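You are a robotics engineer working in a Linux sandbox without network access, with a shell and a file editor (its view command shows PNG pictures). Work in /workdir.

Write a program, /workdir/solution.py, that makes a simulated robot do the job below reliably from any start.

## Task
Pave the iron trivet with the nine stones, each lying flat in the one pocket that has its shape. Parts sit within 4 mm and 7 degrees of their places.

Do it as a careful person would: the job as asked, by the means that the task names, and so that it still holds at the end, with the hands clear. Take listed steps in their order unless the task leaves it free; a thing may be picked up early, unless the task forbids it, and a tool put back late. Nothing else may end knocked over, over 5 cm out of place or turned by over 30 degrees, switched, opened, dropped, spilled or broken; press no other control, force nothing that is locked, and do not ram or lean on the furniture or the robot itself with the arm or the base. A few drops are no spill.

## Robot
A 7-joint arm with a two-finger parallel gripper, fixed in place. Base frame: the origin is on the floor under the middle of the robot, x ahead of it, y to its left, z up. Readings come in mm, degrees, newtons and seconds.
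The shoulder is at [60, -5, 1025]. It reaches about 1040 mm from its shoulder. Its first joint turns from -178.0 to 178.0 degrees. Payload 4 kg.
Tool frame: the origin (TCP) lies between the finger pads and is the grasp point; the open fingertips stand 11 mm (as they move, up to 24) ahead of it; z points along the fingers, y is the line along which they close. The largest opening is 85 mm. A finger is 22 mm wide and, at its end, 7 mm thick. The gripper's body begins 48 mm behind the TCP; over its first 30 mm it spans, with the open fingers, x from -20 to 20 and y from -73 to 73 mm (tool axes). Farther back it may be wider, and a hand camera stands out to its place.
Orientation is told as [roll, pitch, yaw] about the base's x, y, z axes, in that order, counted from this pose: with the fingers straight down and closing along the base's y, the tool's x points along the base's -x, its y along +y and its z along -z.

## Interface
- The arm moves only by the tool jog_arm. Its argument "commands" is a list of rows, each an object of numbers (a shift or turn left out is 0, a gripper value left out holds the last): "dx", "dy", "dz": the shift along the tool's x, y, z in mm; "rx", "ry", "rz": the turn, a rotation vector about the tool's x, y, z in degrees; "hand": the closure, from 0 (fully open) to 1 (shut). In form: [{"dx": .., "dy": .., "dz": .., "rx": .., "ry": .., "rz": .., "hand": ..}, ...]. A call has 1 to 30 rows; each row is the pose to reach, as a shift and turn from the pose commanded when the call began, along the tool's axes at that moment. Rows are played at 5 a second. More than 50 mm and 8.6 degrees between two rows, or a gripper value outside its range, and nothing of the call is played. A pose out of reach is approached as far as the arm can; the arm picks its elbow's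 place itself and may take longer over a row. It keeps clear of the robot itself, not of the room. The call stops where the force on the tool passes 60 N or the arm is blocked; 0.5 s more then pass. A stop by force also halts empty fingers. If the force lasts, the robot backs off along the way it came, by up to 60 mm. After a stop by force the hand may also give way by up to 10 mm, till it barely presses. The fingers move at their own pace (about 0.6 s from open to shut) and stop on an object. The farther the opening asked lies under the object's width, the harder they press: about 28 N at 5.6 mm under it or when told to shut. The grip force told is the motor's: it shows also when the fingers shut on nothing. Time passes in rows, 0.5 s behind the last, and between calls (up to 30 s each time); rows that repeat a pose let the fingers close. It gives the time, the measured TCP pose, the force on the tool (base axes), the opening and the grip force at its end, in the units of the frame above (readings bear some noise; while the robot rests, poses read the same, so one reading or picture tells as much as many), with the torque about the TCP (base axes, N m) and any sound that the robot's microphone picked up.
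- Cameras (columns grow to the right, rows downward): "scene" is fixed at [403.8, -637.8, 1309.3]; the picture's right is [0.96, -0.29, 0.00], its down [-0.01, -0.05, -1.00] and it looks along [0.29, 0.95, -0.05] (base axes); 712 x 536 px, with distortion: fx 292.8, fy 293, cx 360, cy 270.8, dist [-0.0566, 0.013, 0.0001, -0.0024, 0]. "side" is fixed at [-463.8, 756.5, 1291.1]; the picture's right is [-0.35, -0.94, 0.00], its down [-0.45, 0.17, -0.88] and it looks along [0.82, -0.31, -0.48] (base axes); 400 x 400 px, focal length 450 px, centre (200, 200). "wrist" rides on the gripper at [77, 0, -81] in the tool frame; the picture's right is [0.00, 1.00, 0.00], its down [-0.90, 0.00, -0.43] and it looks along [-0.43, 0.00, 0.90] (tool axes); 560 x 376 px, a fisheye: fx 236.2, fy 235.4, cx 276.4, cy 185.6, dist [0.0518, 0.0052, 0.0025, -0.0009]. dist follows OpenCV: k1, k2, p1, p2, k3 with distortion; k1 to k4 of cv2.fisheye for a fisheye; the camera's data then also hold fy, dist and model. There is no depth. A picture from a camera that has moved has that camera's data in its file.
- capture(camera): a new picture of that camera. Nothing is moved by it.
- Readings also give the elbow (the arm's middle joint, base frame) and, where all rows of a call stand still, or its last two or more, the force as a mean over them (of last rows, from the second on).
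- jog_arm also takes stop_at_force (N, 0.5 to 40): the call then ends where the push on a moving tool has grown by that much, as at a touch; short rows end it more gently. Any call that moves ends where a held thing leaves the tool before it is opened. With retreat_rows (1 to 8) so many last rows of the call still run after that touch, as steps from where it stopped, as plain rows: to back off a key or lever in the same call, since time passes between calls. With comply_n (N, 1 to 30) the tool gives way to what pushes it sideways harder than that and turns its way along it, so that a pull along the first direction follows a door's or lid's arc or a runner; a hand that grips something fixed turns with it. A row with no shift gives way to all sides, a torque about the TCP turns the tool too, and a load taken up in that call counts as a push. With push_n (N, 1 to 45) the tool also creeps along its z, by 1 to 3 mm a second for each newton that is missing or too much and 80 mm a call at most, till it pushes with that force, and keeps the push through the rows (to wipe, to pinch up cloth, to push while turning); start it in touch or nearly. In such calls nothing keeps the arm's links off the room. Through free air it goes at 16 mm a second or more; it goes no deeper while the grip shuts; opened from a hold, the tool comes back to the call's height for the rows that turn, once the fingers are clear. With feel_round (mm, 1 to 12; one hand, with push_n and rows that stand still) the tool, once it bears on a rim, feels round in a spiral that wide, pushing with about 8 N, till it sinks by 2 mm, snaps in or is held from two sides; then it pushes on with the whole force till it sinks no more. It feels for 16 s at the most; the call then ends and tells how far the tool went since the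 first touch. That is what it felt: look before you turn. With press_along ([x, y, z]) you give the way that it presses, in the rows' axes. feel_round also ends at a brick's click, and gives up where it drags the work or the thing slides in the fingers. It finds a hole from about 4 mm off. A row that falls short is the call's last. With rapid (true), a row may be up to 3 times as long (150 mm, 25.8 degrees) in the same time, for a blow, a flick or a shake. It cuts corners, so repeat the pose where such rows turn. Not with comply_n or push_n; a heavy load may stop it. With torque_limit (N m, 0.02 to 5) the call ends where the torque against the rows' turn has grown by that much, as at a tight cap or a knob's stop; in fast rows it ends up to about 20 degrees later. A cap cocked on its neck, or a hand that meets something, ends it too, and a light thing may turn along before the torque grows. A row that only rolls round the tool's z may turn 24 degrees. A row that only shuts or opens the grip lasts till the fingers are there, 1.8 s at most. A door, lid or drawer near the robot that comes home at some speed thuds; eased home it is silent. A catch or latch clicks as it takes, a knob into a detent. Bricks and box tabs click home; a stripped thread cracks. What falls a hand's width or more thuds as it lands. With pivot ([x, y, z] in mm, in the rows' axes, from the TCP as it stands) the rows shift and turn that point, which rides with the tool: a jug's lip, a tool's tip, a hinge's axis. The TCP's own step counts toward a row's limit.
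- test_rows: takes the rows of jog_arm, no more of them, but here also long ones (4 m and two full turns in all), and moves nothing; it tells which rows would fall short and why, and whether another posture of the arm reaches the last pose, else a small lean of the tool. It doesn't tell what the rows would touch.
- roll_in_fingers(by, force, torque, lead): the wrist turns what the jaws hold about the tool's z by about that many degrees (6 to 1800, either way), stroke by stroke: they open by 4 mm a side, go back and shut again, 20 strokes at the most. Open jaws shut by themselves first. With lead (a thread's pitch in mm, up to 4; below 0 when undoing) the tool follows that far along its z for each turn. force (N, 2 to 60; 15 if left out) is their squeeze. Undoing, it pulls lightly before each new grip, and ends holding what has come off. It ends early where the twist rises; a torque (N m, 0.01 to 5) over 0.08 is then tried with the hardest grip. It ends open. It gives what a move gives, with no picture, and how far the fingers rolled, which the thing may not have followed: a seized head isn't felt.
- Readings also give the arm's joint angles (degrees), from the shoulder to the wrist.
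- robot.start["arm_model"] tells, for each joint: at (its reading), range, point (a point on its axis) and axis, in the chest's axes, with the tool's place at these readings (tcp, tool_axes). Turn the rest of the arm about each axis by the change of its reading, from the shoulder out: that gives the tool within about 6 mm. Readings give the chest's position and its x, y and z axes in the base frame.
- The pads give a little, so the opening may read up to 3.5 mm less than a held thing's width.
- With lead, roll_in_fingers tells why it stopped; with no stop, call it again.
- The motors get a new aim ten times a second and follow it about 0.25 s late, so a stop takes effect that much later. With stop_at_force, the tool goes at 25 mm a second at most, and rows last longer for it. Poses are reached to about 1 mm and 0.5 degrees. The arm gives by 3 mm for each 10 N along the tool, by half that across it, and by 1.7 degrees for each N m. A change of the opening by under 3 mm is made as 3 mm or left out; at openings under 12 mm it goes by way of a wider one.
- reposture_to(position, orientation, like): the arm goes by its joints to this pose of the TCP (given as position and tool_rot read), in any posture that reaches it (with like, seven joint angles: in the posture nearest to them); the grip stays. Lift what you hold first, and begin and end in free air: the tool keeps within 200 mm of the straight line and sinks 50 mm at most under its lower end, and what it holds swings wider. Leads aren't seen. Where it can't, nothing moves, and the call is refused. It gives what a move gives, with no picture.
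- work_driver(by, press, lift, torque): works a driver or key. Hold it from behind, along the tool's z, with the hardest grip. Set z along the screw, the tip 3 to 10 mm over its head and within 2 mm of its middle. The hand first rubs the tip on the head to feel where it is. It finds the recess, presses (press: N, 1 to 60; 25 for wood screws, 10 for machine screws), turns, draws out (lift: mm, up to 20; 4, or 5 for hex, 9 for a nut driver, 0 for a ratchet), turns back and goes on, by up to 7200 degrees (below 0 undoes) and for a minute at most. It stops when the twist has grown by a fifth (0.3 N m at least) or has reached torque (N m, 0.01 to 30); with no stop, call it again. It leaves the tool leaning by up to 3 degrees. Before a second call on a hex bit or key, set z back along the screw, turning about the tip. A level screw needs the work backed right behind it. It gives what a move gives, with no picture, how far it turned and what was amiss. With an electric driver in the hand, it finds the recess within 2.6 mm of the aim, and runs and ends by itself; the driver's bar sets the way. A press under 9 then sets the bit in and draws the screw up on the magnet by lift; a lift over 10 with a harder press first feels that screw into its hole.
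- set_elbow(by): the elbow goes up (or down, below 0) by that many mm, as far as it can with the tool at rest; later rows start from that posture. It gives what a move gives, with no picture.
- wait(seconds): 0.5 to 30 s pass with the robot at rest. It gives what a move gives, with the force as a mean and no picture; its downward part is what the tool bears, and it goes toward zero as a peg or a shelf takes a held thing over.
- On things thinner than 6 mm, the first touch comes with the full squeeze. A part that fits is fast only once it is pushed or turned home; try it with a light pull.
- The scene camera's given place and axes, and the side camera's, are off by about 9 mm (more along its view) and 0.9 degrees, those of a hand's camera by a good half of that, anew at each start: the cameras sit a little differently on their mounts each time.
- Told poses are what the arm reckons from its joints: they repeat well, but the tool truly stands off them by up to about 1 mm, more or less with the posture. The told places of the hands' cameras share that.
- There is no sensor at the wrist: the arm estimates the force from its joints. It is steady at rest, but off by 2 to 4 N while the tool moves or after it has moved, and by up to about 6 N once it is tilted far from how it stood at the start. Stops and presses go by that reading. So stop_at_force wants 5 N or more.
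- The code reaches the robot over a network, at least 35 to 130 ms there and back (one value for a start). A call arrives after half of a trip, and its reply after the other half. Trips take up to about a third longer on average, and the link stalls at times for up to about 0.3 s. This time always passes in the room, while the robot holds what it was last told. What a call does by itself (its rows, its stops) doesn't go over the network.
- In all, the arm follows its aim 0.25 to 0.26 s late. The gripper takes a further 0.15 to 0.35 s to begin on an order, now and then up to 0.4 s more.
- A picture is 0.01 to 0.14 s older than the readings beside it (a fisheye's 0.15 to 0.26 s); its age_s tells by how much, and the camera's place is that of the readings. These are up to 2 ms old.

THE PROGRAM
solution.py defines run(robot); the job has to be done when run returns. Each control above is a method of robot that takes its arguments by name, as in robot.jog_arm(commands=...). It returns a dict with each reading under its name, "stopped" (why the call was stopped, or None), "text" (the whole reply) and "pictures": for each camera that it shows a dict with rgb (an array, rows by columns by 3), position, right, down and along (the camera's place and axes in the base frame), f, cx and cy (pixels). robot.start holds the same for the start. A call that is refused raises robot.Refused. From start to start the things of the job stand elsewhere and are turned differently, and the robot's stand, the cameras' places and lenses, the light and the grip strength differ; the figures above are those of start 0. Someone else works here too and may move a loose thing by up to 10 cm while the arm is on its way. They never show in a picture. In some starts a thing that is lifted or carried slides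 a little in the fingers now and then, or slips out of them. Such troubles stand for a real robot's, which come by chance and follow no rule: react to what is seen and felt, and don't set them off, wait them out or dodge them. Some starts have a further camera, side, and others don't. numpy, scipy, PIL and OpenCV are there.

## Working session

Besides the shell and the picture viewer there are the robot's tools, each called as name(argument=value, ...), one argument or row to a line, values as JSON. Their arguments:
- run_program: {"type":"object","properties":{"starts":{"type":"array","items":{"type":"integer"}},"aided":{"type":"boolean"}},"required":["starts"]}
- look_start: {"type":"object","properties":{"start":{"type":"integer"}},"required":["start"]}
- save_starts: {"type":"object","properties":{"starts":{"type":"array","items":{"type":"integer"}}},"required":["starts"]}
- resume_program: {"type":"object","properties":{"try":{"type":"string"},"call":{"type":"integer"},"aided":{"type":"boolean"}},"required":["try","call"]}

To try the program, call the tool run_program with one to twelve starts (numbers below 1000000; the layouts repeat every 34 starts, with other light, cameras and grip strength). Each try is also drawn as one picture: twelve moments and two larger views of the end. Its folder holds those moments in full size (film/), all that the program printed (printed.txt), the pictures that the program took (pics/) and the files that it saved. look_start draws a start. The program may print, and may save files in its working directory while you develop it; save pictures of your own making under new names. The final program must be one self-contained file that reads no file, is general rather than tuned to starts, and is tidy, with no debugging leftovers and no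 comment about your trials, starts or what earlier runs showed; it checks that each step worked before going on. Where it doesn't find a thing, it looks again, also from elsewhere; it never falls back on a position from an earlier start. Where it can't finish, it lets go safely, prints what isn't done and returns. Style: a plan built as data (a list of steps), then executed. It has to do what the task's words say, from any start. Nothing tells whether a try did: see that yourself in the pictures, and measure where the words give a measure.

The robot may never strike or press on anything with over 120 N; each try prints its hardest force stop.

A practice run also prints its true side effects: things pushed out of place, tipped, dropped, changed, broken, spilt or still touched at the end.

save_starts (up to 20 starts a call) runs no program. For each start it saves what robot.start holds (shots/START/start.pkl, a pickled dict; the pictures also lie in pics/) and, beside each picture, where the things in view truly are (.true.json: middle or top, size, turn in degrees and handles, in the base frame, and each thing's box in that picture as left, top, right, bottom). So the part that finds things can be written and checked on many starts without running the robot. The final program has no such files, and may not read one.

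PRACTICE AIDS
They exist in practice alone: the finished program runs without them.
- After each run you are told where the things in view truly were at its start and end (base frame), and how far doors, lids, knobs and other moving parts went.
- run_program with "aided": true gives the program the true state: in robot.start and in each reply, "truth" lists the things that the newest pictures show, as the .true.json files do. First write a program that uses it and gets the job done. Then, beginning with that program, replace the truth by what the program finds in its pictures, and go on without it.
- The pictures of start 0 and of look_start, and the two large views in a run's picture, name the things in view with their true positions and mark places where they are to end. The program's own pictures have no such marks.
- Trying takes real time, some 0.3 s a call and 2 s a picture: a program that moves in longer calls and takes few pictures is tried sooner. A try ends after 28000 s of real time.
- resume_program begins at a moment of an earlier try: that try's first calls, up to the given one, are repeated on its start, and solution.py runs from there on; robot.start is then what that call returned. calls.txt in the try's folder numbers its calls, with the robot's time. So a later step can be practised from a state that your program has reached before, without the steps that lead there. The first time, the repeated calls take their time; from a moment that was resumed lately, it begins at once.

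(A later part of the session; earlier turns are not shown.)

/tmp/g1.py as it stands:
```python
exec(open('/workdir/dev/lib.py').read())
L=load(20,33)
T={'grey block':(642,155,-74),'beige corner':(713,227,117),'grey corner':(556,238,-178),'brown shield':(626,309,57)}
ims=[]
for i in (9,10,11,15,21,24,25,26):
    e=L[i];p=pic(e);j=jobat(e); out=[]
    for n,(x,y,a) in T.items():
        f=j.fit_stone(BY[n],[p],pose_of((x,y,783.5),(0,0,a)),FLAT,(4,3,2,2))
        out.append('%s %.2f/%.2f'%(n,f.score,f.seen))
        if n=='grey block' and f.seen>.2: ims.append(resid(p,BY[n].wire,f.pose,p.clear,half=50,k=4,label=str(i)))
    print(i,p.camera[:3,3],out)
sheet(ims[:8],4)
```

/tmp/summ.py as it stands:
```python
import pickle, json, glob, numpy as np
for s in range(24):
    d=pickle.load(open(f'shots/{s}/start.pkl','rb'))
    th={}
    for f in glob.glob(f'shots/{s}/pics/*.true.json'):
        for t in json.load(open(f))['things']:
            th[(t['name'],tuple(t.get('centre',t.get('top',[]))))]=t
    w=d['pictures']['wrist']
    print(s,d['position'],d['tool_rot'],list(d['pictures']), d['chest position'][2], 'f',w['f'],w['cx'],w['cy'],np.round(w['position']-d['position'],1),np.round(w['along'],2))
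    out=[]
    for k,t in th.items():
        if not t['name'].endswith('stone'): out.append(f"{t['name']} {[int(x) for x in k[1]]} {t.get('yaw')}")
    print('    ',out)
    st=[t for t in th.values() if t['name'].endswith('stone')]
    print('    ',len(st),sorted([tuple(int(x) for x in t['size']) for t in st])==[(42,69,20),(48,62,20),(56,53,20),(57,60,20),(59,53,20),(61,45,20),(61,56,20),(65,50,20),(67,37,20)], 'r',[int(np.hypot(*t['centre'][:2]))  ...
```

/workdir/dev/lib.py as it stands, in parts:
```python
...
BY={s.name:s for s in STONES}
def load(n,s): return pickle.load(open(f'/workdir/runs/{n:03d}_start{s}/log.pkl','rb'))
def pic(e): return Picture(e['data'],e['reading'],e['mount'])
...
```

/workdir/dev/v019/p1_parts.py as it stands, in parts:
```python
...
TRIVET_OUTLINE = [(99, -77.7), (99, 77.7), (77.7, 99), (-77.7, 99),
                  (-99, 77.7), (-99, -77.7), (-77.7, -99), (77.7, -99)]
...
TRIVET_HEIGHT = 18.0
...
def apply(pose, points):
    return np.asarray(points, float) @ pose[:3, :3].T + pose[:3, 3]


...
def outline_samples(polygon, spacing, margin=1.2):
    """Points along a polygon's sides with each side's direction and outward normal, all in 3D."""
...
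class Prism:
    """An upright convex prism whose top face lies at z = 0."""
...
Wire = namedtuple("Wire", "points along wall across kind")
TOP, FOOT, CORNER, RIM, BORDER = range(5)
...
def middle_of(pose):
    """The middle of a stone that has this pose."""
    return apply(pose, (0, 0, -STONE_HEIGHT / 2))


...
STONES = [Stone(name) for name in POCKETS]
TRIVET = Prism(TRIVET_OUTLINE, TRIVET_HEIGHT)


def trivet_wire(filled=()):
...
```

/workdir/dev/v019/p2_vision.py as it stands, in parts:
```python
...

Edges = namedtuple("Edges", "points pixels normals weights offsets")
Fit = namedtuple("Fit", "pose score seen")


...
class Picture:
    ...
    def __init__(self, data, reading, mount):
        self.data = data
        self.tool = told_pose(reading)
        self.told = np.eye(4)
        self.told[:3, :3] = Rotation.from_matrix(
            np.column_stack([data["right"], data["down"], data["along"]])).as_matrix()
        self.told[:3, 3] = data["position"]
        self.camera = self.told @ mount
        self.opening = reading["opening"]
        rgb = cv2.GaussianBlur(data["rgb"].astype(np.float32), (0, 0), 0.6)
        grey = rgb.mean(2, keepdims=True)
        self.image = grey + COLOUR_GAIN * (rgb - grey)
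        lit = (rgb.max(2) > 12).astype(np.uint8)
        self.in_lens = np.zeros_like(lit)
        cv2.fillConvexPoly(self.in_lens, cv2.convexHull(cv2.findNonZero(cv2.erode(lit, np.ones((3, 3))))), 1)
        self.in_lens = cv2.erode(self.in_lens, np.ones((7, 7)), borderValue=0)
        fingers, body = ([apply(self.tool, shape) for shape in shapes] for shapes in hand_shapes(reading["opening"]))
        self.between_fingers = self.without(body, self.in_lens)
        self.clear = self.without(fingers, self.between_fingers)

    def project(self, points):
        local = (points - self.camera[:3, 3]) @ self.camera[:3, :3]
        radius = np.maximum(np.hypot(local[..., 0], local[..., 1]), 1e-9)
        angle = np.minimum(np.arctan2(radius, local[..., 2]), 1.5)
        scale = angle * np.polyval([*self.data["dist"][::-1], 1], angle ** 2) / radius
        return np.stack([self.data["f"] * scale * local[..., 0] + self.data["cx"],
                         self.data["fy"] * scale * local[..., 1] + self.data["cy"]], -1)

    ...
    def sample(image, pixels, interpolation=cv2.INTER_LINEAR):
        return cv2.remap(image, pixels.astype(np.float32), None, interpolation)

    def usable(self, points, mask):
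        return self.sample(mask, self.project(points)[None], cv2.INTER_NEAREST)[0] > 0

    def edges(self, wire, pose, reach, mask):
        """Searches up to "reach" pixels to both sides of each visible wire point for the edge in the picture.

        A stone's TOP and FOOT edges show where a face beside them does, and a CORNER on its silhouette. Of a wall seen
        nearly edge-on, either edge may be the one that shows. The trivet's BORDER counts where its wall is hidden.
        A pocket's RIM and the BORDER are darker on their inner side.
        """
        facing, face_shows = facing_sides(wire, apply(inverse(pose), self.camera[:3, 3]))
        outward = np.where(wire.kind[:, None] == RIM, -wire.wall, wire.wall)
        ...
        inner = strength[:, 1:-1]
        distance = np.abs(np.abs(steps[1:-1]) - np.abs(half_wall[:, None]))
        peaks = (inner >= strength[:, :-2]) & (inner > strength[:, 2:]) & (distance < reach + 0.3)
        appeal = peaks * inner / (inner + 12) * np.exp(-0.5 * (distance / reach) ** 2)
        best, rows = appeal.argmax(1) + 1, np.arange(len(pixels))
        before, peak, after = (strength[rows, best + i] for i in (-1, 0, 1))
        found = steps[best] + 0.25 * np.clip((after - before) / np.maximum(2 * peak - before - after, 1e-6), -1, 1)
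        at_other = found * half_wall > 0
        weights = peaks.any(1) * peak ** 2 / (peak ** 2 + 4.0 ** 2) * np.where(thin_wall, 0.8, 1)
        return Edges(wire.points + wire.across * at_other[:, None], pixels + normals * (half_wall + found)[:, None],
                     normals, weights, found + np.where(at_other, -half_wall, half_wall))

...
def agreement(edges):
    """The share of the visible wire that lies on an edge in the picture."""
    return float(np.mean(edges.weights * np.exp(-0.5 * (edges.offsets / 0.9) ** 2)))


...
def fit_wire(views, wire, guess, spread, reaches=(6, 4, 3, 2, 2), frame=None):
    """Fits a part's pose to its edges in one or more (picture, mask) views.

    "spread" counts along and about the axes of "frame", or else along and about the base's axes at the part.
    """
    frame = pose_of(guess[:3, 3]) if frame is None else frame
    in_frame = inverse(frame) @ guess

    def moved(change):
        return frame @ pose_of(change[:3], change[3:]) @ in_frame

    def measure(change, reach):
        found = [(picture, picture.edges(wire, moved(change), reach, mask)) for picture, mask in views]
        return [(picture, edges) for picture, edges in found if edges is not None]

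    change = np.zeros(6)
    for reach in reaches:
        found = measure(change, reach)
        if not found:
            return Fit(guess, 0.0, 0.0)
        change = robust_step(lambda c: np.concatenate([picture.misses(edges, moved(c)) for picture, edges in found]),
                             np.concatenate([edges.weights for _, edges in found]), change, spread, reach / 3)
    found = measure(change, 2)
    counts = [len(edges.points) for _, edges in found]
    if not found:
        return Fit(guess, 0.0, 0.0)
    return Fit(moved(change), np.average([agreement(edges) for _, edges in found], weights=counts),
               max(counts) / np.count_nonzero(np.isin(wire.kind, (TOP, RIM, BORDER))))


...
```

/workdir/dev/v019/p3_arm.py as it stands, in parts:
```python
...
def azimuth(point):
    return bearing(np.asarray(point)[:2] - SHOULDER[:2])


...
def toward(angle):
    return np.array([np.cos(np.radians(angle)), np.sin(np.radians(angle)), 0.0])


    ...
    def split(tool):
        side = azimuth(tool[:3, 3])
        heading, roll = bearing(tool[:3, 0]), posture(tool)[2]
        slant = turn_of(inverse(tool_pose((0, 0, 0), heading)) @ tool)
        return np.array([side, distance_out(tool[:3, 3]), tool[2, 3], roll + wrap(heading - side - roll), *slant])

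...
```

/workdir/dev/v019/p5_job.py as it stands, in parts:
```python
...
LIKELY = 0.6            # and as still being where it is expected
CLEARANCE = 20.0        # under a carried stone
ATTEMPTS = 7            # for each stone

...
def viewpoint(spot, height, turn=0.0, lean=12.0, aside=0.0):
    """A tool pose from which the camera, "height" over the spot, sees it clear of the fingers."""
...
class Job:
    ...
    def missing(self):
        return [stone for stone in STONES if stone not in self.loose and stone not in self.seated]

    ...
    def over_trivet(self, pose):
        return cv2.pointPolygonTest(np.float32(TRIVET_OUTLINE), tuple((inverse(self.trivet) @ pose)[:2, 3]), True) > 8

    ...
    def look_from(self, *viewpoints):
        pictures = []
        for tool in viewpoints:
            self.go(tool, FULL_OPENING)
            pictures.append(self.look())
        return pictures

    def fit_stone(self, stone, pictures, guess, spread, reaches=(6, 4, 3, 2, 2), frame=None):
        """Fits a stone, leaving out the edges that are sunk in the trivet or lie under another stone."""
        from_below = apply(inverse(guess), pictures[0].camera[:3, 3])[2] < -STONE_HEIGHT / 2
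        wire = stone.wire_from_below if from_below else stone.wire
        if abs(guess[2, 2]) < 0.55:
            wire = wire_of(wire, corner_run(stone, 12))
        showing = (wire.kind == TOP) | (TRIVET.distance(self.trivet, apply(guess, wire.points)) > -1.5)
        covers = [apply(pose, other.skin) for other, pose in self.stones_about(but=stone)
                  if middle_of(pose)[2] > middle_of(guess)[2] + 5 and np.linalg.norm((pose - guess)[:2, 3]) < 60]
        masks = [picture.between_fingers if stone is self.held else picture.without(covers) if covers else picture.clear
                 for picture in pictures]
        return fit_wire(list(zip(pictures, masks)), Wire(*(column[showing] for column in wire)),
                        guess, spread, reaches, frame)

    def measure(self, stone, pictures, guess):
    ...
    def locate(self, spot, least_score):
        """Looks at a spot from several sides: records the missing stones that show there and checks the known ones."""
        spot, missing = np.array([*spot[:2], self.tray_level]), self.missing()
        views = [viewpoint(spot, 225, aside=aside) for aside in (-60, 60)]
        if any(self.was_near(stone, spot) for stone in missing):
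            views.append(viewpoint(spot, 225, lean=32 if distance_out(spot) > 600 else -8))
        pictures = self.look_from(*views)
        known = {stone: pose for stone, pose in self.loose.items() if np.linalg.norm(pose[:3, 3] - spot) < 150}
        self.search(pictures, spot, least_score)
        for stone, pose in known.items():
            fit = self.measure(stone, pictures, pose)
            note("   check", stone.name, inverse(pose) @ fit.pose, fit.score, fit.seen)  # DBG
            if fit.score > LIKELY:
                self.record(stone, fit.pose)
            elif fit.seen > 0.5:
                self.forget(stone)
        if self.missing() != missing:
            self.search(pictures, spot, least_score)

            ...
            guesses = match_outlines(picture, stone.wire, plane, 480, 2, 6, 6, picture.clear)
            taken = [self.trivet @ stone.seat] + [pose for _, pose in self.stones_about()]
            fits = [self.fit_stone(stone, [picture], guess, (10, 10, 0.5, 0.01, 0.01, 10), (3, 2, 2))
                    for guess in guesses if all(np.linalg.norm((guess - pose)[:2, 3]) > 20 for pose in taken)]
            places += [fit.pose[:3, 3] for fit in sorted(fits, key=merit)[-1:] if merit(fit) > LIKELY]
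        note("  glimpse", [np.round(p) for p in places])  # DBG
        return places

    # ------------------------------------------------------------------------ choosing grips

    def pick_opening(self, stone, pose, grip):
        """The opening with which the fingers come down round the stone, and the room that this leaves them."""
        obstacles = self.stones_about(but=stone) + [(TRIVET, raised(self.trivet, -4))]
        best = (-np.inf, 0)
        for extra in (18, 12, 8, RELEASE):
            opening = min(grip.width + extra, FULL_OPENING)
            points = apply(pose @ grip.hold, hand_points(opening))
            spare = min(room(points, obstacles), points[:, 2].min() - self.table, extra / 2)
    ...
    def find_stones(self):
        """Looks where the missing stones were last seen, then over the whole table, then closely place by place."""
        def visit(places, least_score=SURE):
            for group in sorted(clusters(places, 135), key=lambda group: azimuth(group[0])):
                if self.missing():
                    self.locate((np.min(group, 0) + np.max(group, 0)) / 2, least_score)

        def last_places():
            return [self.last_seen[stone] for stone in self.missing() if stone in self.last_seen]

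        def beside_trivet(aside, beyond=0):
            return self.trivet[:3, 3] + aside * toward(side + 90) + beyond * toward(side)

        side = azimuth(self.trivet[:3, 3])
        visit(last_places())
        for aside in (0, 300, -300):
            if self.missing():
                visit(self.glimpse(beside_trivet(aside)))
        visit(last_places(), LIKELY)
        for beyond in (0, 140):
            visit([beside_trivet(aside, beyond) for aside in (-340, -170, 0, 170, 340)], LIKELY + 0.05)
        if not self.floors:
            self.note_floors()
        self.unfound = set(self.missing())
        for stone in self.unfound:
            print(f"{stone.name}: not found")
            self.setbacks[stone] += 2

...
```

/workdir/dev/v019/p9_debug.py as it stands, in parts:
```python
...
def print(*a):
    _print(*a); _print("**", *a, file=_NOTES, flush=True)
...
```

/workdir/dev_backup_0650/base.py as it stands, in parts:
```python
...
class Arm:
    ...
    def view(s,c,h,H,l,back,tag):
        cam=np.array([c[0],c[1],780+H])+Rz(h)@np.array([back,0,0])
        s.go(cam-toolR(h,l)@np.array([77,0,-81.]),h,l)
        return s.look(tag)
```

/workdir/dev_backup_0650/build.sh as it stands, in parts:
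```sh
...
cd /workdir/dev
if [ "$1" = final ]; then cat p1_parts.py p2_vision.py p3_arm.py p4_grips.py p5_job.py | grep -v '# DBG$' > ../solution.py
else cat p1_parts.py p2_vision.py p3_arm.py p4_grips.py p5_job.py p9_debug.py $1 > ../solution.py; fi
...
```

```bash
cd /workdir/dev && cat ed.py | head -20; grep -n "note(" p5_job.py | sed -n 1,12p | cut -c1-140; python3 - <<'E'
def sub(f,a,b):
    s=open(f).read(); assert s.count(a)==1,(f,s.count(a),a); open(f,'w').write(s.replace(a,b))
sub('p1_parts.py','''TRIVET = Prism(TRIVET_OUTLINE, TRIVET_HEIGHT)
''','''TRIVET = Prism(TRIVET_OUTLINE, TRIVET_HEIGHT)
RIBS = np.vstack([rim + 5 * outward for rim, _, outward in (outline_samples(stone.pocket, 6) for stone in STONES)])
''')
V='p2_vision.py'
sub(V,'''Edges = namedtuple("Edges", "points pixels normals weights offsets")
Fit = namedtuple("Fit", "pose score seen")
''','''Edges = namedtuple("Edges", "points pixels normals weights offsets legible")
# "seen" is the share of the part's outline that is in view, and "washed_out" the share of that which glare hides.
Fit = namedtuple("Fit", "pose score seen washed_out", defaults=(0.0, 0.0, 0.0))
''')
sub(V,'''        lit = (rgb.max(2) > 12)''','''        self.glare = cv2.erode((rgb.min(2) > 244).astype(np.uint8), np.ones((5, 5)))
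        lit = (rgb.max(2) > 12)''')
sub(V,'''    def edges(self, wire, pose, reach, mask):''','''    def brightness(self, points):
        """Of those of the points that are in view."""
        return self.sample(self.image, self.project(points)[None])[0].mean(1)[self.usable(points, self.clear)]

    def edges(self, wire, pose, reach, mask):''')
sub(V,'''        weights = peaks.any(1) * peak ** 2''','''        legible = self.sample(self.glare, pixels[None], cv2.INTER_NEAREST)[0] == 0
        weights = peaks.any(1) * peak ** 2''')
sub(V,'''found + np.where(at_other, -half_wall, half_wall))''','''found + np.where(at_other, -half_wall, half_wall), legible)''')
sub(V,'''    """The share of the visible wire that lies on an edge in the picture."""
    return float(np.mean(edges.weights * np.exp(-0.5 * (edges.offsets / 0.9) ** 2)))''',
'''    """How many of the wire's points lie on an edge in the picture."""
    return float(np.sum(edges.legible * edges.weights * np.exp(-0.5 * (edges.offsets / 0.9) ** 2)))''')
sub(V,'''    "spread" counts along and about the axes of "frame", or else along and about the base's axes at the part.
''','''    "spread" counts along and about the axes of "frame", or else along and about the base's axes at the part.
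    Edges that glare hides count against the fit only as far as they do so in the best of the views.
''')
sub(V,'''        if not found:
            return Fit(guess, 0.0, 0.0)
        change''','''        if not found:
            return Fit(guess)
        change''')
sub(V,'''    found = measure(change, 2)
    counts = [len(edges.points) for _, edges in found]
    if not found:
        return Fit(guess, 0.0, 0.0)
    return Fit(moved(change), np.average([agreement(edges) for _, edges in found], weights=counts),
               max(counts) / np.count_nonzero(np.isin(wire.kind, (TOP, RIM, BORDER))))
''','''    found = [edges for _, edges in measure(change, 2)]
    if not found:
        return Fit(guess)
    in_view, legible = max(len(edges.points) for edges in found), [edges.legible.sum() for edges in found]
    washed_out = 1 - max(legible) / in_view
    return Fit(moved(change), sum(map(agreement, found)) / max(sum(legible), 1) * (1 - washed_out),
               in_view / np.count_nonzero(np.isin(wire.kind, (TOP, RIM, BORDER))), washed_out)
''')
J='p5_job.py'
sub(J,'''        return fit_wire(list(zip(pictures, masks)), Wire(*(column[showing] for column in wire)),
                        guess, spread, reaches, frame)
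''','''        fit = fit_wire(list(zip(pictures, masks)), Wire(*(column[showing] for column in wire)),
                       guess, spread, reaches, frame)
        return fit._replace(score=0.0) if self.is_bare_iron(stone, fit.pose, pictures) else fit

    def is_bare_iron(self, stone, pose, pictures):
        """Whether a stone's place is as dark as the ribs round it: an empty pocket has the stone's outline, too."""
        if stone is self.held or not self.over_trivet(pose):
            return False
        middle, ribs = middle_of(pose), apply(self.trivet, RIBS)
        inside, ribs = (apply(pose, stone.skin) + middle) / 2, ribs[np.linalg.norm((ribs - middle)[:, :2], axis=1) < 55]
        shades = [(picture.brightness(inside), picture.brightness(ribs)) for picture in pictures]
        ratios = [np.median(face) / np.percentile(iron, 30) for face, iron in shades if min(len(face), len(iron)) > 12]
        return max(ratios, default=np.inf) < 1.2
''')
sub(J,'''            elif fit.seen > 0.5:
''','''            elif fit.seen > 0.5 and fit.washed_out < 0.15:
''')
sub(J,'''        side = azimuth(self.trivet[:3, 3])
        visit(last_places())''','''        def from_stones(place):
            return min((np.linalg.norm(place - other) for other in self.last_seen.values()), default=0)

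        side = azimuth(self.trivet[:3, 3])
        visit(last_places())''')
sub(J,'''        visit(last_places(), LIKELY)
''','''        grid = np.array([beside_trivet(aside, beyond) for aside in range(-420, 421, 120) for beyond in (-130, -20, 90)])
        for place in sorted(self.in_glare(grid) if self.missing() else [], key=from_stones):
            visit([place + SHADOW_BEHIND * toward(azimuth(place))])
        visit(last_places(), LIKELY)
''')
sub(J,'''        """Looks where the missing stones were last seen, then over the whole table, then closely place by place."""
''','''        """Looks where the missing stones were last seen, then over the whole table, then closely place by place.

        Places that glare washes out are looked at again in the arm's shadow.
        """
''')
sub(J,'''ATTEMPTS = 7 ''','''SHADOW_BEHIND = 100.0   # from the spot that the camera looks down on to the one that the arm shades
ATTEMPTS = 7 ''')
sub(J,'''    # ------------------------------------------------------------------------ choosing grips
''','''    def in_glare(self, places):
        """Those of the places that a picture from high over the trivet shows as plain white."""
        picture, = self.look_from(viewpoint(self.trivet[:3, 3], 370))
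        return places[picture.usable(places, cv2.dilate(picture.glare, np.ones((15, 15))))]

    # ------------------------------------------------------------------------ choosing grips
''')
E
./build.sh; awk 'length>120 && !/DBG$/' p[1-5]_*.py; python3 /tmp/g1.py
cat > /tmp/g3.py <<'E'
exec(open('/workdir/dev/lib.py').read())
v=[]
for f in sorted(glob.glob('/workdir/runs/01[68]_*/log.pkl')+glob.glob('/workdir/runs/020_*/log.pkl')):
    L=pickle.load(open(f,'rb'))
    for i,(a,e) in enumerate(zip(L,L[1:-1])):
        n=a['held']
        if n and not e['held'] and n in L[i+2]['seated']:
            p=pic(e); s=BY[n]; pose=e['trivet']@s.seat; m=middle_of(pose); ribs=apply(e['trivet'],RIBS)
            fa=p.brightness((apply(pose,s.skin)+m)/2); ir=p.brightness(ribs[np.linalg.norm((ribs-m)[:,:2],axis=1)<55])
            v.append((round(float(np.median(fa)/np.percentile(ir,30)),2),len(fa),len(ir),f.split('/')[-2],n))
v.sort(); print(len(v),v[:5])
E
python3 /tmp/g3.py
```

```text
def sub(f,a,b,n=1):
    s=open(f).read(); assert s.count(a)>=1,(f,a); open(f,'w').write(s.replace(a,b) if n==0 else s.replace(a,b,n))
def between(f,a,b,new):
    s=open(f).read(); i=s.index(a); j=s.index(b,i); open(f,'w').write(s[:i]+new+s[j:])
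f='p5_job.py'
218:        note("  trivet", inverse(self.trivet) @ fit.pose, fit.score, fit.seen)  # DBG
238:        note("  spot trivet", best.pose, best.score, best.seen)  # DBG
255:            note("   check", stone.name, inverse(pose) @ fit.pose, fit.score, fit.seen)  # DBG
276:                note("  search", spot, stone.name, sorted([(round(rank(f), 2), round(tilt_of(f.pose))) for f in fits])[-4:])  # DBG
283:                note("   found", stone.name, fit.pose, stone in self.seated, fit.score)  # DBG
311:        note("  glimpse", [np.round(p) for p in places])  # DBG
439:                note("  righting", pick_cost(grip), cost, grip.width, tilt_of(grip.tipped))  # DBG
492:            note("  calibrated", mount[:3, 3], turn_of(mount), trivet, miss, len(sightings))  # DBG
541:            note("  inspect", stone.name, inverse(self.trivet @ stone.seat) @ fit.pose, fit.score, misfit(stone, fit.pose, self.trivet @
556:        note("  before pick", inverse(expected) @ fit.pose, fit.score, fit.seen, opening)  # DBG
560:            note("  ! before pick, 3 views", inverse(expected) @ fit.pose, fit.score, fit.seen, opening)  # DBG
585:        note("  grip", grip.width, self.arm.opening, self.arm.reading["grip_force"], inverse(grasp) @ self.arm.pose)  # DBG
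1672 ../solution.py
9 [ 419.05  501.51 1143.89] ['grey block 0.42/1.12', 'beige corner 0.47/1.12', 'grey corner 0.56/1.14', 'brown shield 0.85/1.12']
10 [ 660.6   261.74 1005.67] ['grey block 0.43/1.12', 'beige corner 0.36/1.00', 'grey corner 0.89/1.13', 'brown shield 0.84/1.00']
11 [ 603.2   367.04 1005.87] ['grey block 0.42/1.12', 'beige corner 0.44/1.12', 'grey corner 0.63/0.90', 'brown shield 0.84/1.00']
15 [ 490.37  431.31 1005.18] ['grey block 0.39/1.12', 'beige corner 0.51/1.24', 'grey corner 0.42/1.14', 'brown shield 0.70/1.12']
21 [ 664.82  321.49 1143.99] ['grey block 0.34/1.12', 'beige corner 0.37/1.00', 'grey corner 0.50/1.00', 'brown shield 0.67/1.00']
24 [ 722.14  243.62 1005.08] ['grey block 0.90/1.14', 'beige corner 0.92/1.00', 'grey corner 0.94/1.18', 'brown shield 0.90/1.12']
25 [ 671.24  352.41 1005.48] ['grey block 0.59/1.22', 'beige corner 0.71/1.12', 'grey corner 0.83/1.09', 'brown shield 0.89/1.13']
26 [625.94 265.19 895.55] ['grey block 0.60/1.12', 'beige corner 0.67/0.45', 'grey corner 0.91/1.13', 'brown shield 0.94/0.94']
117 [(1.69, 50, 64, '016_start39', 'brown wedge'), (1.8, 50, 65, '018_start50', 'brown wedge'), (1.82, 50, 58, '016_start38', 'brown wedge'), (1.84, 50, 65, '020_start33', 'brown wedge'), (1.95, 50, 59, '016_start37', 'brown wedge')]
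```

run_program(
  starts=[33,112,170,148,155,154],
  aided=true,
)

```text
start 33: the program ran to its end; ended at 552 s after 270 calls; force stops 0; side effects: none; picture: runs/025_start33/film.png
truly, at the start (base frame, mm): iron trivet middle [413.0, 494.0, 769.0], turned -49.0 degrees; beige stone middle [295.0, 672.0, 775.0], turned 6.0 degrees; grey stone middle [225.0, 594.0, 775.0], turned 105.0 degrees; brown stone middle [190.0, 686.0, 775.0], turned 112.0 degrees; brown stone middle [90.0, 710.0, 775.0], turned 3.0 degrees; beige stone middle [150.0, 790.0, 775.0], turned 4.0 degrees; grey stone middle [642.0, 155.0, 775.0], turned -74.0 degrees; grey stone middle [553.0, 239.0, 775.0], turned -178.0 degrees; brown stone middle [626.0, 307.0, 775.0], turned 57.0 degrees; beige stone middle [713.0, 227.0, 775.0], turned 117.0 degrees; walnut stone tray middle [191.0, 691.0, 766.0], turned -40.0 degrees
truly, at the end (base frame, mm): iron trivet middle [413.0, 494.0, 769.0], turned -49.0 degrees; beige stone middle [332.0, 510.0, 779.0], turned -49.0 degrees; grey stone middle [356.0, 457.0, 779.0], turned -49.0 degrees; brown stone middle [407.0, 413.0, 779.0], turned -48.0 degrees; brown stone middle [383.0, 541.0, 779.0], turned -49.0 degrees; beige stone middle [399.0, 496.0, 779.0], turned -49.0 degrees; grey stone middle [451.0, 453.0, 779.0], turned -49.0 degrees; grey stone middle [414.0, 578.0, 779.0], turned -50.0 degrees; brown stone middle [452.0, 540.0, 779.0], turned -48.0 degrees; beige stone middle [497.0, 494.0, 779.0], turned -48.0 degrees; lighter safety catch middle [589.0, 626.0, 789.0], slid to 0.0 (shut 0.0, open 14.0); long candle lighter middle [616.0, 684.0, 772.0], turned -25.0 degrees; walnut stone tray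 middle [191.0, 691.0, 766.0], turned -40.0 degrees; sunset slide middle [689.0, 414.0, 761.0], turned -38.0 degrees; lighter button middle [607.0, 664.0, 789.0], slid to -0.0 (shut 0.0, open 3.0); beech stone tray middle [635.0, 233.0, 766.0], turned -43.0 degrees
truly, parts that move: lighter safety catch slides from 0 (shut) to 14 (open) mm: 0 at the start, 0 to 0 on the way, 0 at the end; lighter button slides from 0 (shut) to 3 (open) mm: -0 at the start, -0 to -0 on the way, -0 at the end; test key slides from 0 (shut) to 3 (open) mm: -0 at the start, -0 to -0 on the way, -0 at the end; white clock key slides from 0 (shut) to 3 (open) mm: -0 at the start, -0 to -0 on the way, -0 at the end; viewer switch turns from 0 (shut) to 44 (open) degrees: -0 at the start, -0 to -0 on the way, -0 at the end
All nine stones lie in their pockets.

start 112: the program ran to its end; ended at 351 s after 203 calls; force stops 0; side effects: none; picture: runs/025_start112/film.png
truly, at the start (base frame, mm): iron trivet middle [434.0, 449.0, 769.0], turned -49.0 degrees; beige stone middle [324.0, 646.0, 775.0], turned 2.0 degrees; grey stone middle [249.0, 573.0, 775.0], turned 101.0 degrees; brown stone middle [220.0, 667.0, 775.0], turned 109.0 degrees; brown stone middle [122.0, 698.0, 775.0], turned 0.0 degrees; beige stone middle [187.0, 773.0, 775.0], turned 1.0 degrees; grey stone middle [642.0, 155.0, 775.0], turned -79.0 degrees; grey stone middle [563.0, 248.0, 775.0], turned 177.0 degrees; brown stone middle [642.0, 308.0, 775.0], turned 51.0 degrees; beige stone middle [721.0, 220.0, 775.0], turned 111.0 degrees; beech stone tray middle [643.0, 233.0, 766.0], turned -49.0 degrees
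truly, at the end (base frame, mm): iron trivet middle [434.0, 449.0, 769.0], turned -49.0 degrees; beige stone middle [353.0, 466.0, 779.0], turned -49.0 degrees; grey stone middle [376.0, 412.0, 779.0], turned -49.0 degrees; brown stone middle [426.0, 369.0, 779.0], turned -49.0 degrees; brown stone middle [404.0, 493.0, 779.0], turned -49.0 degrees; beige stone middle [420.0, 450.0, 779.0], turned -49.0 degrees; grey stone middle [472.0, 407.0, 779.0], turned -49.0 degrees; grey stone middle [435.0, 531.0, 779.0], turned -49.0 degrees; brown stone middle [474.0, 494.0, 779.0], turned -50.0 degrees; beige stone middle [518.0, 448.0, 779.0], turned -49.0 degrees; beech stone tray middle [643.0, 233.0, 766.0], turned -49.0 degrees; lighter safety catch middle [624.0, 590.0, 789.0], slid to 0.0 (shut 0.0, open 14.0); walnut stone tray middle [222.0, 671.0, 766.0], turned -44.0 degrees; long candle lighter middle [652.0, 649.0, 772.0], turned -25.0 degrees; sunset slide middle [725.0, 378.0, 761.0], turned -38.0 degrees; lighter button middle [642.0, 628.0, 789.0], slid to -0.0 (shut 0.0, open 3.0)
truly, parts that move: lighter safety catch slides from 0 (shut) to 14 (open) mm: 0 at the start, 0 to 0 on the way, 0 at the end; lighter button slides from 0 (shut) to 3 (open) mm: -0 at the start, -0 to -0 on the way, -0 at the end; test key slides from 0 (shut) to 3 (open) mm: -0 at the start, -0 to -0 on the way, -0 at the end
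All nine stones lie in their pockets.

start 170: the program ran to its end; ended at 387 s after 219 calls; force stops 0; side effects: none; picture: runs/025_start170/film.png
truly, at the start (base frame, mm): iron trivet middle [434.0, 521.0, 769.0], turned -46.0 degrees; beige stone middle [274.0, 665.0, 775.0], turned -3.0 degrees; grey stone middle [193.0, 598.0, 775.0], turned 96.0 degrees; brown stone middle [172.0, 694.0, 775.0], turned 104.0 degrees; brown stone middle [76.0, 733.0, 775.0], turned -5.0 degrees; beige stone middle [147.0, 803.0, 775.0], turned -4.0 degrees; grey stone middle [624.0, 158.0, 775.0], turned -77.0 degrees; grey stone middle [540.0, 247.0, 775.0], turned 179.0 degrees; brown stone middle [616.0, 311.0, 775.0], turned 54.0 degrees; beige stone middle [699.0, 226.0, 775.0], turned 114.0 degrees; beech stone tray middle [621.0, 236.0, 766.0], turned -46.0 degrees; meadow slide middle [735.0, 368.0, 761.0], turned -45.0 degrees; sunset slide middle [689.0, 414.0, 761.0], turned -38.0 degrees
truly, at the end (base frame, mm): iron trivet middle [434.0, 521.0, 769.0], turned -46.0 degrees; beige stone middle [352.0, 534.0, 779.0], turned -46.0 degrees; grey stone middle [378.0, 482.0, 779.0], turned -47.0 degrees; brown stone middle [430.0, 440.0, 779.0], turned -46.0 degrees; brown stone middle [402.0, 566.0, 779.0], turned -46.0 degrees; beige stone middle [419.0, 521.0, 779.0], turned -46.0 degrees; grey stone middle [473.0, 481.0, 779.0], turned -46.0 degrees; grey stone middle [431.0, 605.0, 779.0], turned -48.0 degrees; brown stone middle [471.0, 568.0, 779.0], turned -47.0 degrees; beige stone middle [517.0, 525.0, 779.0], turned -47.0 degrees; lighter safety catch middle [589.0, 626.0, 789.0], slid to 0.0 (shut 0.0, open 14.0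); long candle lighter middle [616.0, 684.0, 772.0], turned -25.0 degrees; lighter button middle [607.0, 664.0, 789.0], slid to -0.0 (shut 0.0, open 3.0); sunset slide middle [689.0, 414.0, 761.0], turned -38.0 degrees; beech stone tray middle [621.0, 236.0, 766.0], turned -46.0 degrees; walnut stone tray middle [173.0, 699.0, 766.0], turned -49.0 degrees
truly, parts that move: lighter safety catch slides from 0 (shut) to 14 (open) mm: 0 at the start, 0 to 0 on the way, 0 at the end; lighter button slides from 0 (shut) to 3 (open) mm: -0 at the start, -0 to -0 on the way, -0 at the end; test key slides from 0 (shut) to 3 (open) mm: -0 at the start, -0 to -0 on the way, -0 at the end
grey trapezium: the stone slipped out of the fingers
All nine stones lie in their pockets.

start 148: the program ran to its end; ended at 410 s after 229 calls; force stops 0; side effects: none; picture: runs/025_start148/film.png
truly, at the start (base frame, mm): iron trivet middle [475.0, 325.0, 769.0], turned -36.0 degrees; beige stone middle [371.0, 508.0, 775.0], turned 8.0 degrees; grey stone middle [304.0, 428.0, 775.0], turned 107.0 degrees; brown stone middle [266.0, 519.0, 775.0], turned 114.0 degrees; brown stone middle [165.0, 540.0, 775.0], turned 5.0 degrees; beige stone middle [223.0, 621.0, 775.0], turned 6.0 degrees; grey stone middle [702.0, 6.0, 775.0], turned -79.0 degrees; grey stone middle [621.0, 98.0, 775.0], turned 177.0 degrees; brown stone middle [699.0, 159.0, 775.0], turned 52.0 degrees; beige stone middle [779.0, 72.0, 775.0], turned 112.0 degrees; walnut stone tray middle [267.0, 524.0, 766.0], turned -38.0 degrees; yellow duster middle [396.0, 693.0, 763.0], its own corners [[488.0, 709.0, 761.0], [483.0, 713.0, 763.0], [482.0, 709.0, 764.0], [483.0, 704.0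, 766.0]], 27% lying open; lighter safety catch middle [660.0, 484.0, 789.0], slid to 0.0 (shut 0.0, open 14.0)
truly, at the end (base frame, mm): iron trivet middle [475.0, 325.0, 769.0], turned -36.0 degrees; beige stone middle [392.0, 324.0, 779.0], turned -36.0 degrees; grey stone middle [427.0, 278.0, 779.0], turned -36.0 degrees; brown stone middle [485.0, 245.0, 779.0], turned -37.0 degrees; brown stone middle [436.0, 364.0, 779.0], turned -36.0 degrees; beige stone middle [460.0, 324.0, 779.0], turned -36.0 degrees; grey stone middle [521.0, 293.0, 779.0], turned -36.0 degrees; grey stone middle [458.0, 407.0, 779.0], turned -37.0 degrees; brown stone middle [503.0, 378.0, 779.0], turned -37.0 degrees; beige stone middle [558.0, 343.0, 779.0], turned -36.0 degrees; walnut stone tray middle [267.0, 524.0, 766.0], turned -38.0 degrees; lighter safety catch middle [660.0, 484.0, 789.0], slid to 0.0 (shut 0.0, open 14.0); long candle lighter middle [687.0, 543.0, 772.0], turned -25.0 degrees; beech stone tray middle [702.0, 84.0, 766.0], turned -48.0 degrees; sunset slide middle [760.0, 272.0, 761.0], turned -38.0 degrees; lighter button middle [677.0, 522.0, 789.0], slid to -0.0 (shut 0.0, open 3.0)
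truly, parts that move: lighter safety catch slides from 0 (shut) to 14 (open) mm: 0 at the start, 0 to 0 on the way, 0 at the end; lighter button slides from 0 (shut) to 3 (open) mm: -0 at the start, -0 to -0 on the way, -0 at the end; test key slides from 0 (shut) to 3 (open) mm: -0 at the start, -0 to -0 on the way, -0 at the end
beige long: the stone slipped out of the fingers
All nine stones lie in their pockets.

start 155: the program ran to its end; ended at 366 s after 208 calls; force stops 0; side effects: none; picture: runs/025_start155/film.png
truly, at the start (base frame, mm): iron trivet middle [439.0, 463.0, 769.0], turned -50.0 degrees; beige stone middle [331.0, 613.0, 775.0], turned 4.0 degrees; grey stone middle [258.0, 538.0, 775.0], turned 103.0 degrees; brown stone middle [227.0, 631.0, 775.0], turned 110.0 degrees; brown stone middle [127.0, 659.0, 775.0], turned 1.0 degrees; beige stone middle [191.0, 736.0, 775.0], turned 2.0 degrees; grey stone middle [655.0, 135.0, 775.0], turned -81.0 degrees; grey stone middle [578.0, 230.0, 775.0], turned 175.0 degrees; brown stone middle [658.0, 288.0, 775.0], turned 50.0 degrees; beige stone middle [735.0, 198.0, 775.0], turned 110.0 degrees; walnut stone tray middle [228.0, 636.0, 766.0], turned -42.0 degrees
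truly, at the end (base frame, mm): iron trivet middle [439.0, 463.0, 769.0], turned -50.0 degrees; beige stone middle [358.0, 481.0, 779.0], turned -50.0 degrees; grey stone middle [381.0, 427.0, 779.0], turned -50.0 degrees; brown stone middle [430.0, 384.0, 779.0], turned -49.0 degrees; brown stone middle [410.0, 508.0, 779.0], turned -50.0 degrees; beige stone middle [425.0, 465.0, 779.0], turned -50.0 degrees; grey stone middle [476.0, 421.0, 779.0], turned -50.0 degrees; grey stone middle [441.0, 546.0, 779.0], turned -50.0 degrees; brown stone middle [479.0, 508.0, 779.0], turned -51.0 degrees; beige stone middle [523.0, 462.0, 779.0], turned -50.0 degrees; walnut stone tray middle [228.0, 636.0, 766.0], turned -42.0 degrees; lighter safety catch middle [624.0, 590.0, 789.0], slid to 0.0 (shut 0.0, open 14.0); long candle lighter middle [652.0, 649.0, 772.0], turned -25.0 degrees; beech stone tray middle [658.0, 213.0, 766.0], turned -50.0 degrees; lighter button middle [642.0, 628.0, 789.0], slid to -0.0 (shut 0.0, open 3.0); sunset slide middle [725.0, 378.0, 761.0], turned -38.0 degrees
truly, parts that move: lighter safety catch slides from 0 (shut) to 14 (open) mm: 0 at the start, 0 to 0 on the way, 0 at the end; lighter button slides from 0 (shut) to 3 (open) mm: -0 at the start, -0 to -0 on the way, -0 at the end; test key slides from 0 (shut) to 3 (open) mm: -0 at the start, -0 to -0 on the way, -0 at the end
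All nine stones lie in their pockets.

start 154: the program ran to its end; ended at 386 s after 214 calls; force stops 0; side effects: none; picture: runs/025_start154/film.png
truly, at the start (base frame, mm): iron trivet middle [454.0, 448.0, 769.0], turned 138.0 degrees; beige stone middle [322.0, 617.0, 775.0], turned 5.0 degrees; grey stone middle [251.0, 540.0, 775.0], turned 104.0 degrees; brown stone middle [217.0, 633.0, 775.0], turned 111.0 degrees; brown stone middle [117.0, 659.0, 775.0], turned 2.0 degrees; beige stone middle [179.0, 737.0, 775.0], turned 3.0 degrees; grey stone middle [662.0, 138.0, 775.0], turned -71.0 degrees; grey stone middle [571.0, 219.0, 775.0], turned -175.0 degrees; brown stone middle [641.0, 290.0, 775.0], turned 59.0 degrees; beige stone middle [731.0, 214.0, 775.0], turned 119.0 degrees; walnut stone tray middle [218.0, 638.0, 766.0], turned -41.0 degrees
truly, at the end (base frame, mm): iron trivet middle [454.0, 448.0, 769.0], turned 138.0 degrees; beige stone middle [537.0, 442.0, 779.0], turned 138.0 degrees; grey stone middle [507.0, 492.0, 779.0], turned 138.0 degrees; brown stone middle [452.0, 529.0, 779.0], turned 139.0 degrees; brown stone middle [489.0, 406.0, 779.0], turned 138.0 degrees; beige stone middle [466.0, 449.0, 779.0], turned 138.0 degrees; grey stone middle [411.0, 485.0, 779.0], turned 138.0 degrees; grey stone middle [462.0, 365.0, 779.0], turned 137.0 degrees; brown stone middle [422.0, 398.0, 779.0], turned 138.0 degrees; beige stone middle [370.0, 438.0, 779.0], turned 138.0 degrees; lighter safety catch middle [624.0, 590.0, 789.0], slid to 0.0 (shut 0.0, open 14.0); beech stone tray middle [653.0, 216.0, 766.0], turned -41.0 degrees; walnut stone tray middle [218.0, 638.0, 766.0], turned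 -41.0 degrees; long candle lighter middle [652.0, 649.0, 772.0], turned -25.0 degrees; sunset slide middle [725.0, 378.0, 761.0], turned -38.0 degrees; lighter button middle [642.0, 628.0, 789.0], slid to -0.0 (shut 0.0, open 3.0)
truly, parts that move: lighter safety catch slides from 0 (shut) to 14 (open) mm: 0 at the start, 0 to 0 on the way, 0 at the end; lighter button slides from 0 (shut) to 3 (open) mm: -0 at the start, -0 to -0 on the way, -0 at the end; test key slides from 0 (shut) to 3 (open) mm: -0 at the start, -0 to -0 on the way, -0 at the end
grey corner: the stone is not where it was
All nine stones lie in their pockets.
```

```bash
cd /workdir/dev && python3 summ.py 25 | cut -c1-150 | head -50; echo; grep -n "found\|glimpse\|^find_stones\|^pick" ../runs/025_start33/notes.txt | cut -c1-110 | head -24; cat x_drop.py | head -50
```

```text
===== 025_start112
find_trivet 8.40 [pic 0] spot trivet <437.21 453.05 786.37 | 0.00 0.00 -49.09> 0.77 0.56
inspect 342.90 [pic 70] trivet <-0.15 -0.60 0.17 | 0.01 -0.03 -0.01> 0.72 0.65
inspect 342.90 [pic 70] ** All nine stones lie in their pockets.
===== 025_start148
carry brown shield 124.70 [pic 22] in hand <-4.43 0.20 2.77 | -0.19 -1.27 0.61> 0.95 1.13 53.10
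carry beige long 183.20 [pic 33] !stop stopped in row 6: the held thing left the tool <47.85 -36.61 0.53 | -0.23 0.38 -15.26> [-0.70 -1.10 1.20] [52.0
carry beige long 183.20 [pic 33] ** beige long: the stone slipped out of the fingers
find_stones 187.60 [pic 37] found beige long <411.53 451.29 785.21 | 10.45 18.32 -19.40> False 0.92
pick beige long 194.60 [pic 40] ! before pick, 3 views <-0.14 0.08 0.21 | 0.65 0.57 0.37> 0.86 1.20 75.85
inspect 400.60 [pic 78] ** All nine stones lie in their pockets.
===== 025_start154
pick grey corner 75.30 [pic 14] before pick <3.28 1.47 -4.59 | -0.00 -0.00 1.70> 0.15 1.13 69.46
pick grey corner 75.30 [pic 14] ** grey corner: the stone is not where it was
carry beige centre 265.60 [pic 51] in hand <1.61 -0.24 0.33 | -0.75 -4.89 -0.75> 0.76 1.00 51.20
carry grey block 302.30 [pic 58] in hand <3.83 0.62 0.72 | 0.12 1.92 -0.17> 0.84 1.12 49.70
inspect 377.70 [pic 76] ** All nine stones lie in their pockets.
===== 025_start155
insert grey block 336.10 [pic 65] !stop stopped in row 10: FORCE <-0.44 0.06 -4.65 | 0.36 0.05 0.11> [-2.30 -2.10 -0.80] [59.60 52.00 27.90 76.60 -27.
insert grey block 336.10 [pic 65] !stop stopped in row 5: FORCE <0.10 0.25 -5.42 | -0.02 0.05 -0.29> [-1.00 -1.00 -1.10] [59.70 52.10 27.90 76.30 -26.
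insert grey block 336.10 [pic 66] in pocket <0.18 0.11 5.62 | 2.21 0.23 -0.08> 6.65 0.94
inspect 358.90 [pic 73] trivet <-0.00 -0.15 -0.10 | 0.01 -0.05 0.06> 0.73 0.67
inspect 358.90 [pic 73] ** All nine stones lie in their pockets.
===== 025_start170
carry beige corner 155.40 [pic 28] in hand <-0.51 0.46 4.80 | 0.45 4.84 0.02> 0.87 1.12 45.40
carry grey trapezium 305.00 [pic 57] !stop stopped in row 15: the held thing left the tool <-27.54 -66.44 -0.68 | -0.13 -0.31 -48.12> [-0.40 1.10 0.70
carry grey trapezium 305.00 [pic 57] ** grey trapezium: the stone slipped out of the fingers
find_stones 310.90 [pic 61] found grey trapezium <285.45 532.99 788.21 | -2.82 -24.86 35.84> False 0.92
inspect 378.70 [pic 76] ** All nine stones lie in their pockets.
===== 025_start33
find_stones 38.20 [pic 11] found beige corner <687.47 384.07 805.04 | -8.64 -8.15 -43.75> False 0.76
find_stones 38.20 [pic 11] found grey trapezium <662.36 363.87 791.44 | -6.02 -2.72 -44.29> False 0.79
carry beige corner 483.10 [pic 88] trivet <0.83 0.05 0.13 | -0.03 0.07 -0.30> 0.74 0.33
insert beige corner 490.60 [pic 89] trivet <0.26 -0.01 0.50 | -0.03 0.01 -0.02> 0.69 0.19
insert grey block 520.70 [pic 95] !stop stopped in row 10: FORCE <0.37 0.37 -6.72 | 0.19 0.17 -0.21> [0.60 0.20 1.30] [34.60 55.30 -30.70 72.10 30.90 
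insert grey block 520.70 [pic 95] !stop stopped in row 6: FORCE <0.16 0.02 -6.83 | -0.12 0.16 0.09> [-1.10 -0.70 1.10] [34.90 55.30 -30.40 72.10 30.90
insert grey block 520.70 [pic 96] in pocket <-0.40 0.87 5.49 | 3.68 -0.20 0.29> 7.17 2.36
insert grey block 520.70 [pic 98] !stop stopped in row 9: FORCE <-0.31 0.52 -5.59 | 0.32 0.25 -0.07> [-1.20 0.10 1.90] [35.20 57.00 -30.60 68.20 29.30
inspect 545.40 [pic 103] ** All nine stones lie in their pockets.

23:find_stones  38.20 [57.90 49.40 21.00 58.10 -27.40 80.40 -62.30]
25:  glimpse [[185.0, 695.0, 783.0] [625.0, 310.0, 783.0] [87.0, 718.0, 783.0] [89.0, 711.0, 783.0] [153.0, 78
37:   found brown shield <625.48 310.19 783.35 | -0.00 0.00 57.44> False 0.85
38:   found grey corner <556.79 237.42 783.35 | -0.00 -0.00 -178.02> False 0.85
39:   found beige corner <687.47 384.07 805.04 | -8.64 -8.15 -43.75> False 0.76
46:   found grey trapezium <662.36 363.87 791.44 | -6.02 -2.72 -44.29> False 0.79
54:   found brown wedge <89.15 710.44 783.35 | -0.00 0.00 3.53> False 0.92
55:   found brown corner <189.47 688.98 783.35 | 0.00 0.00 113.07> False 0.88
56:   found beige centre <154.23 786.92 783.35 | 0.00 0.00 4.26> False 0.85
60:  glimpse [[-268.0, 893.0, 783.0] [291.0, 671.0, 784.0]]
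65:   found beige long <291.33 670.83 783.35 | -0.00 0.00 5.96> False 0.86
72:  glimpse [[231.0, 597.0, 783.0]]
86:   found grey block <644.41 155.08 783.35 | -0.00 -0.00 -73.91> False 0.76
117:   found grey trapezium <226.30 594.16 783.35 | 0.00 0.00 104.67> False 0.92
136:   found beige corner <712.67 228.10 783.35 | -0.00 0.00 117.11> False 0.89
137:pick grey corner 256.50 [19.50 68.30 -31.90 18.80 31.80 83.70 -10.60] [51.46 0.16 0.00]
162:pick brown shield 287.70 [44.60 73.10 -57.10 35.70 50.90 86.40 81.00] [53.27 0.04 0.00]
187:pick brown wedge 317.10 [47.30 62.80 -23.30 46.00 23.90 74.80 -113.50] [38.10 0.27 8.00]
212:pick beige long 344.70 [54.10 55.80 -21.80 61.50 27.90 67.90 -103.10] [41.86 0.56 8.00]
238:pick grey trapezium 374.40 [43.60 49.20 -36.10 83.90 40.60 51.30 -51.80] [62.89 0.09 0.00]
263:pick brown corner 407.80 [37.60 48.60 -35.40 85.10 32.50 55.80 -59.50] [51.88 0.45 8.00]
292:pick beige centre 440.30 [40.90 44.70 -19.40 85.40 23.90 53.50 -107.50] [50.87 0.55 20.00]
318:pick beige corner 470.80 [53.70 44.80 -17.90 89.20 45.60 44.70 -90.30] [45.10 0.00 0.00]
344:pick grey block 503.50 [32.60 66.70 -48.10 48.50 43.00 78.00 64.50] [58.19 0.52 0.00]

import random
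_carry = Job.carry
_drops = [0]
def _dcarry(self, stone):
    if _drops[0] == 0 and not self.seated: random.seed(int(self.trivet[0, 3] * 1000))
    if _drops[0] < 10 and self.setbacks[stone] < 2 and random.random() < 0.7:
        _drops[0] += 1
        goal = within_reach(self.above(self.trivet @ stone.seat @ inverse(self.in_hand)))
        poses = [self.arm.aim] + pace(sweep(self.arm.aim, goal), 28) + [goal]
        k = random.randint(1, len(poses) - 2)
        self.arm.play(poses[:k])
        self.arm.play(poses[k:k + 4], min(85, self.arm.opening + 12))
        note("  ! test drop", self.arm.pose)
        self.check_hold()
    _carry(self, stone)
Job.carry = _dcarry
```

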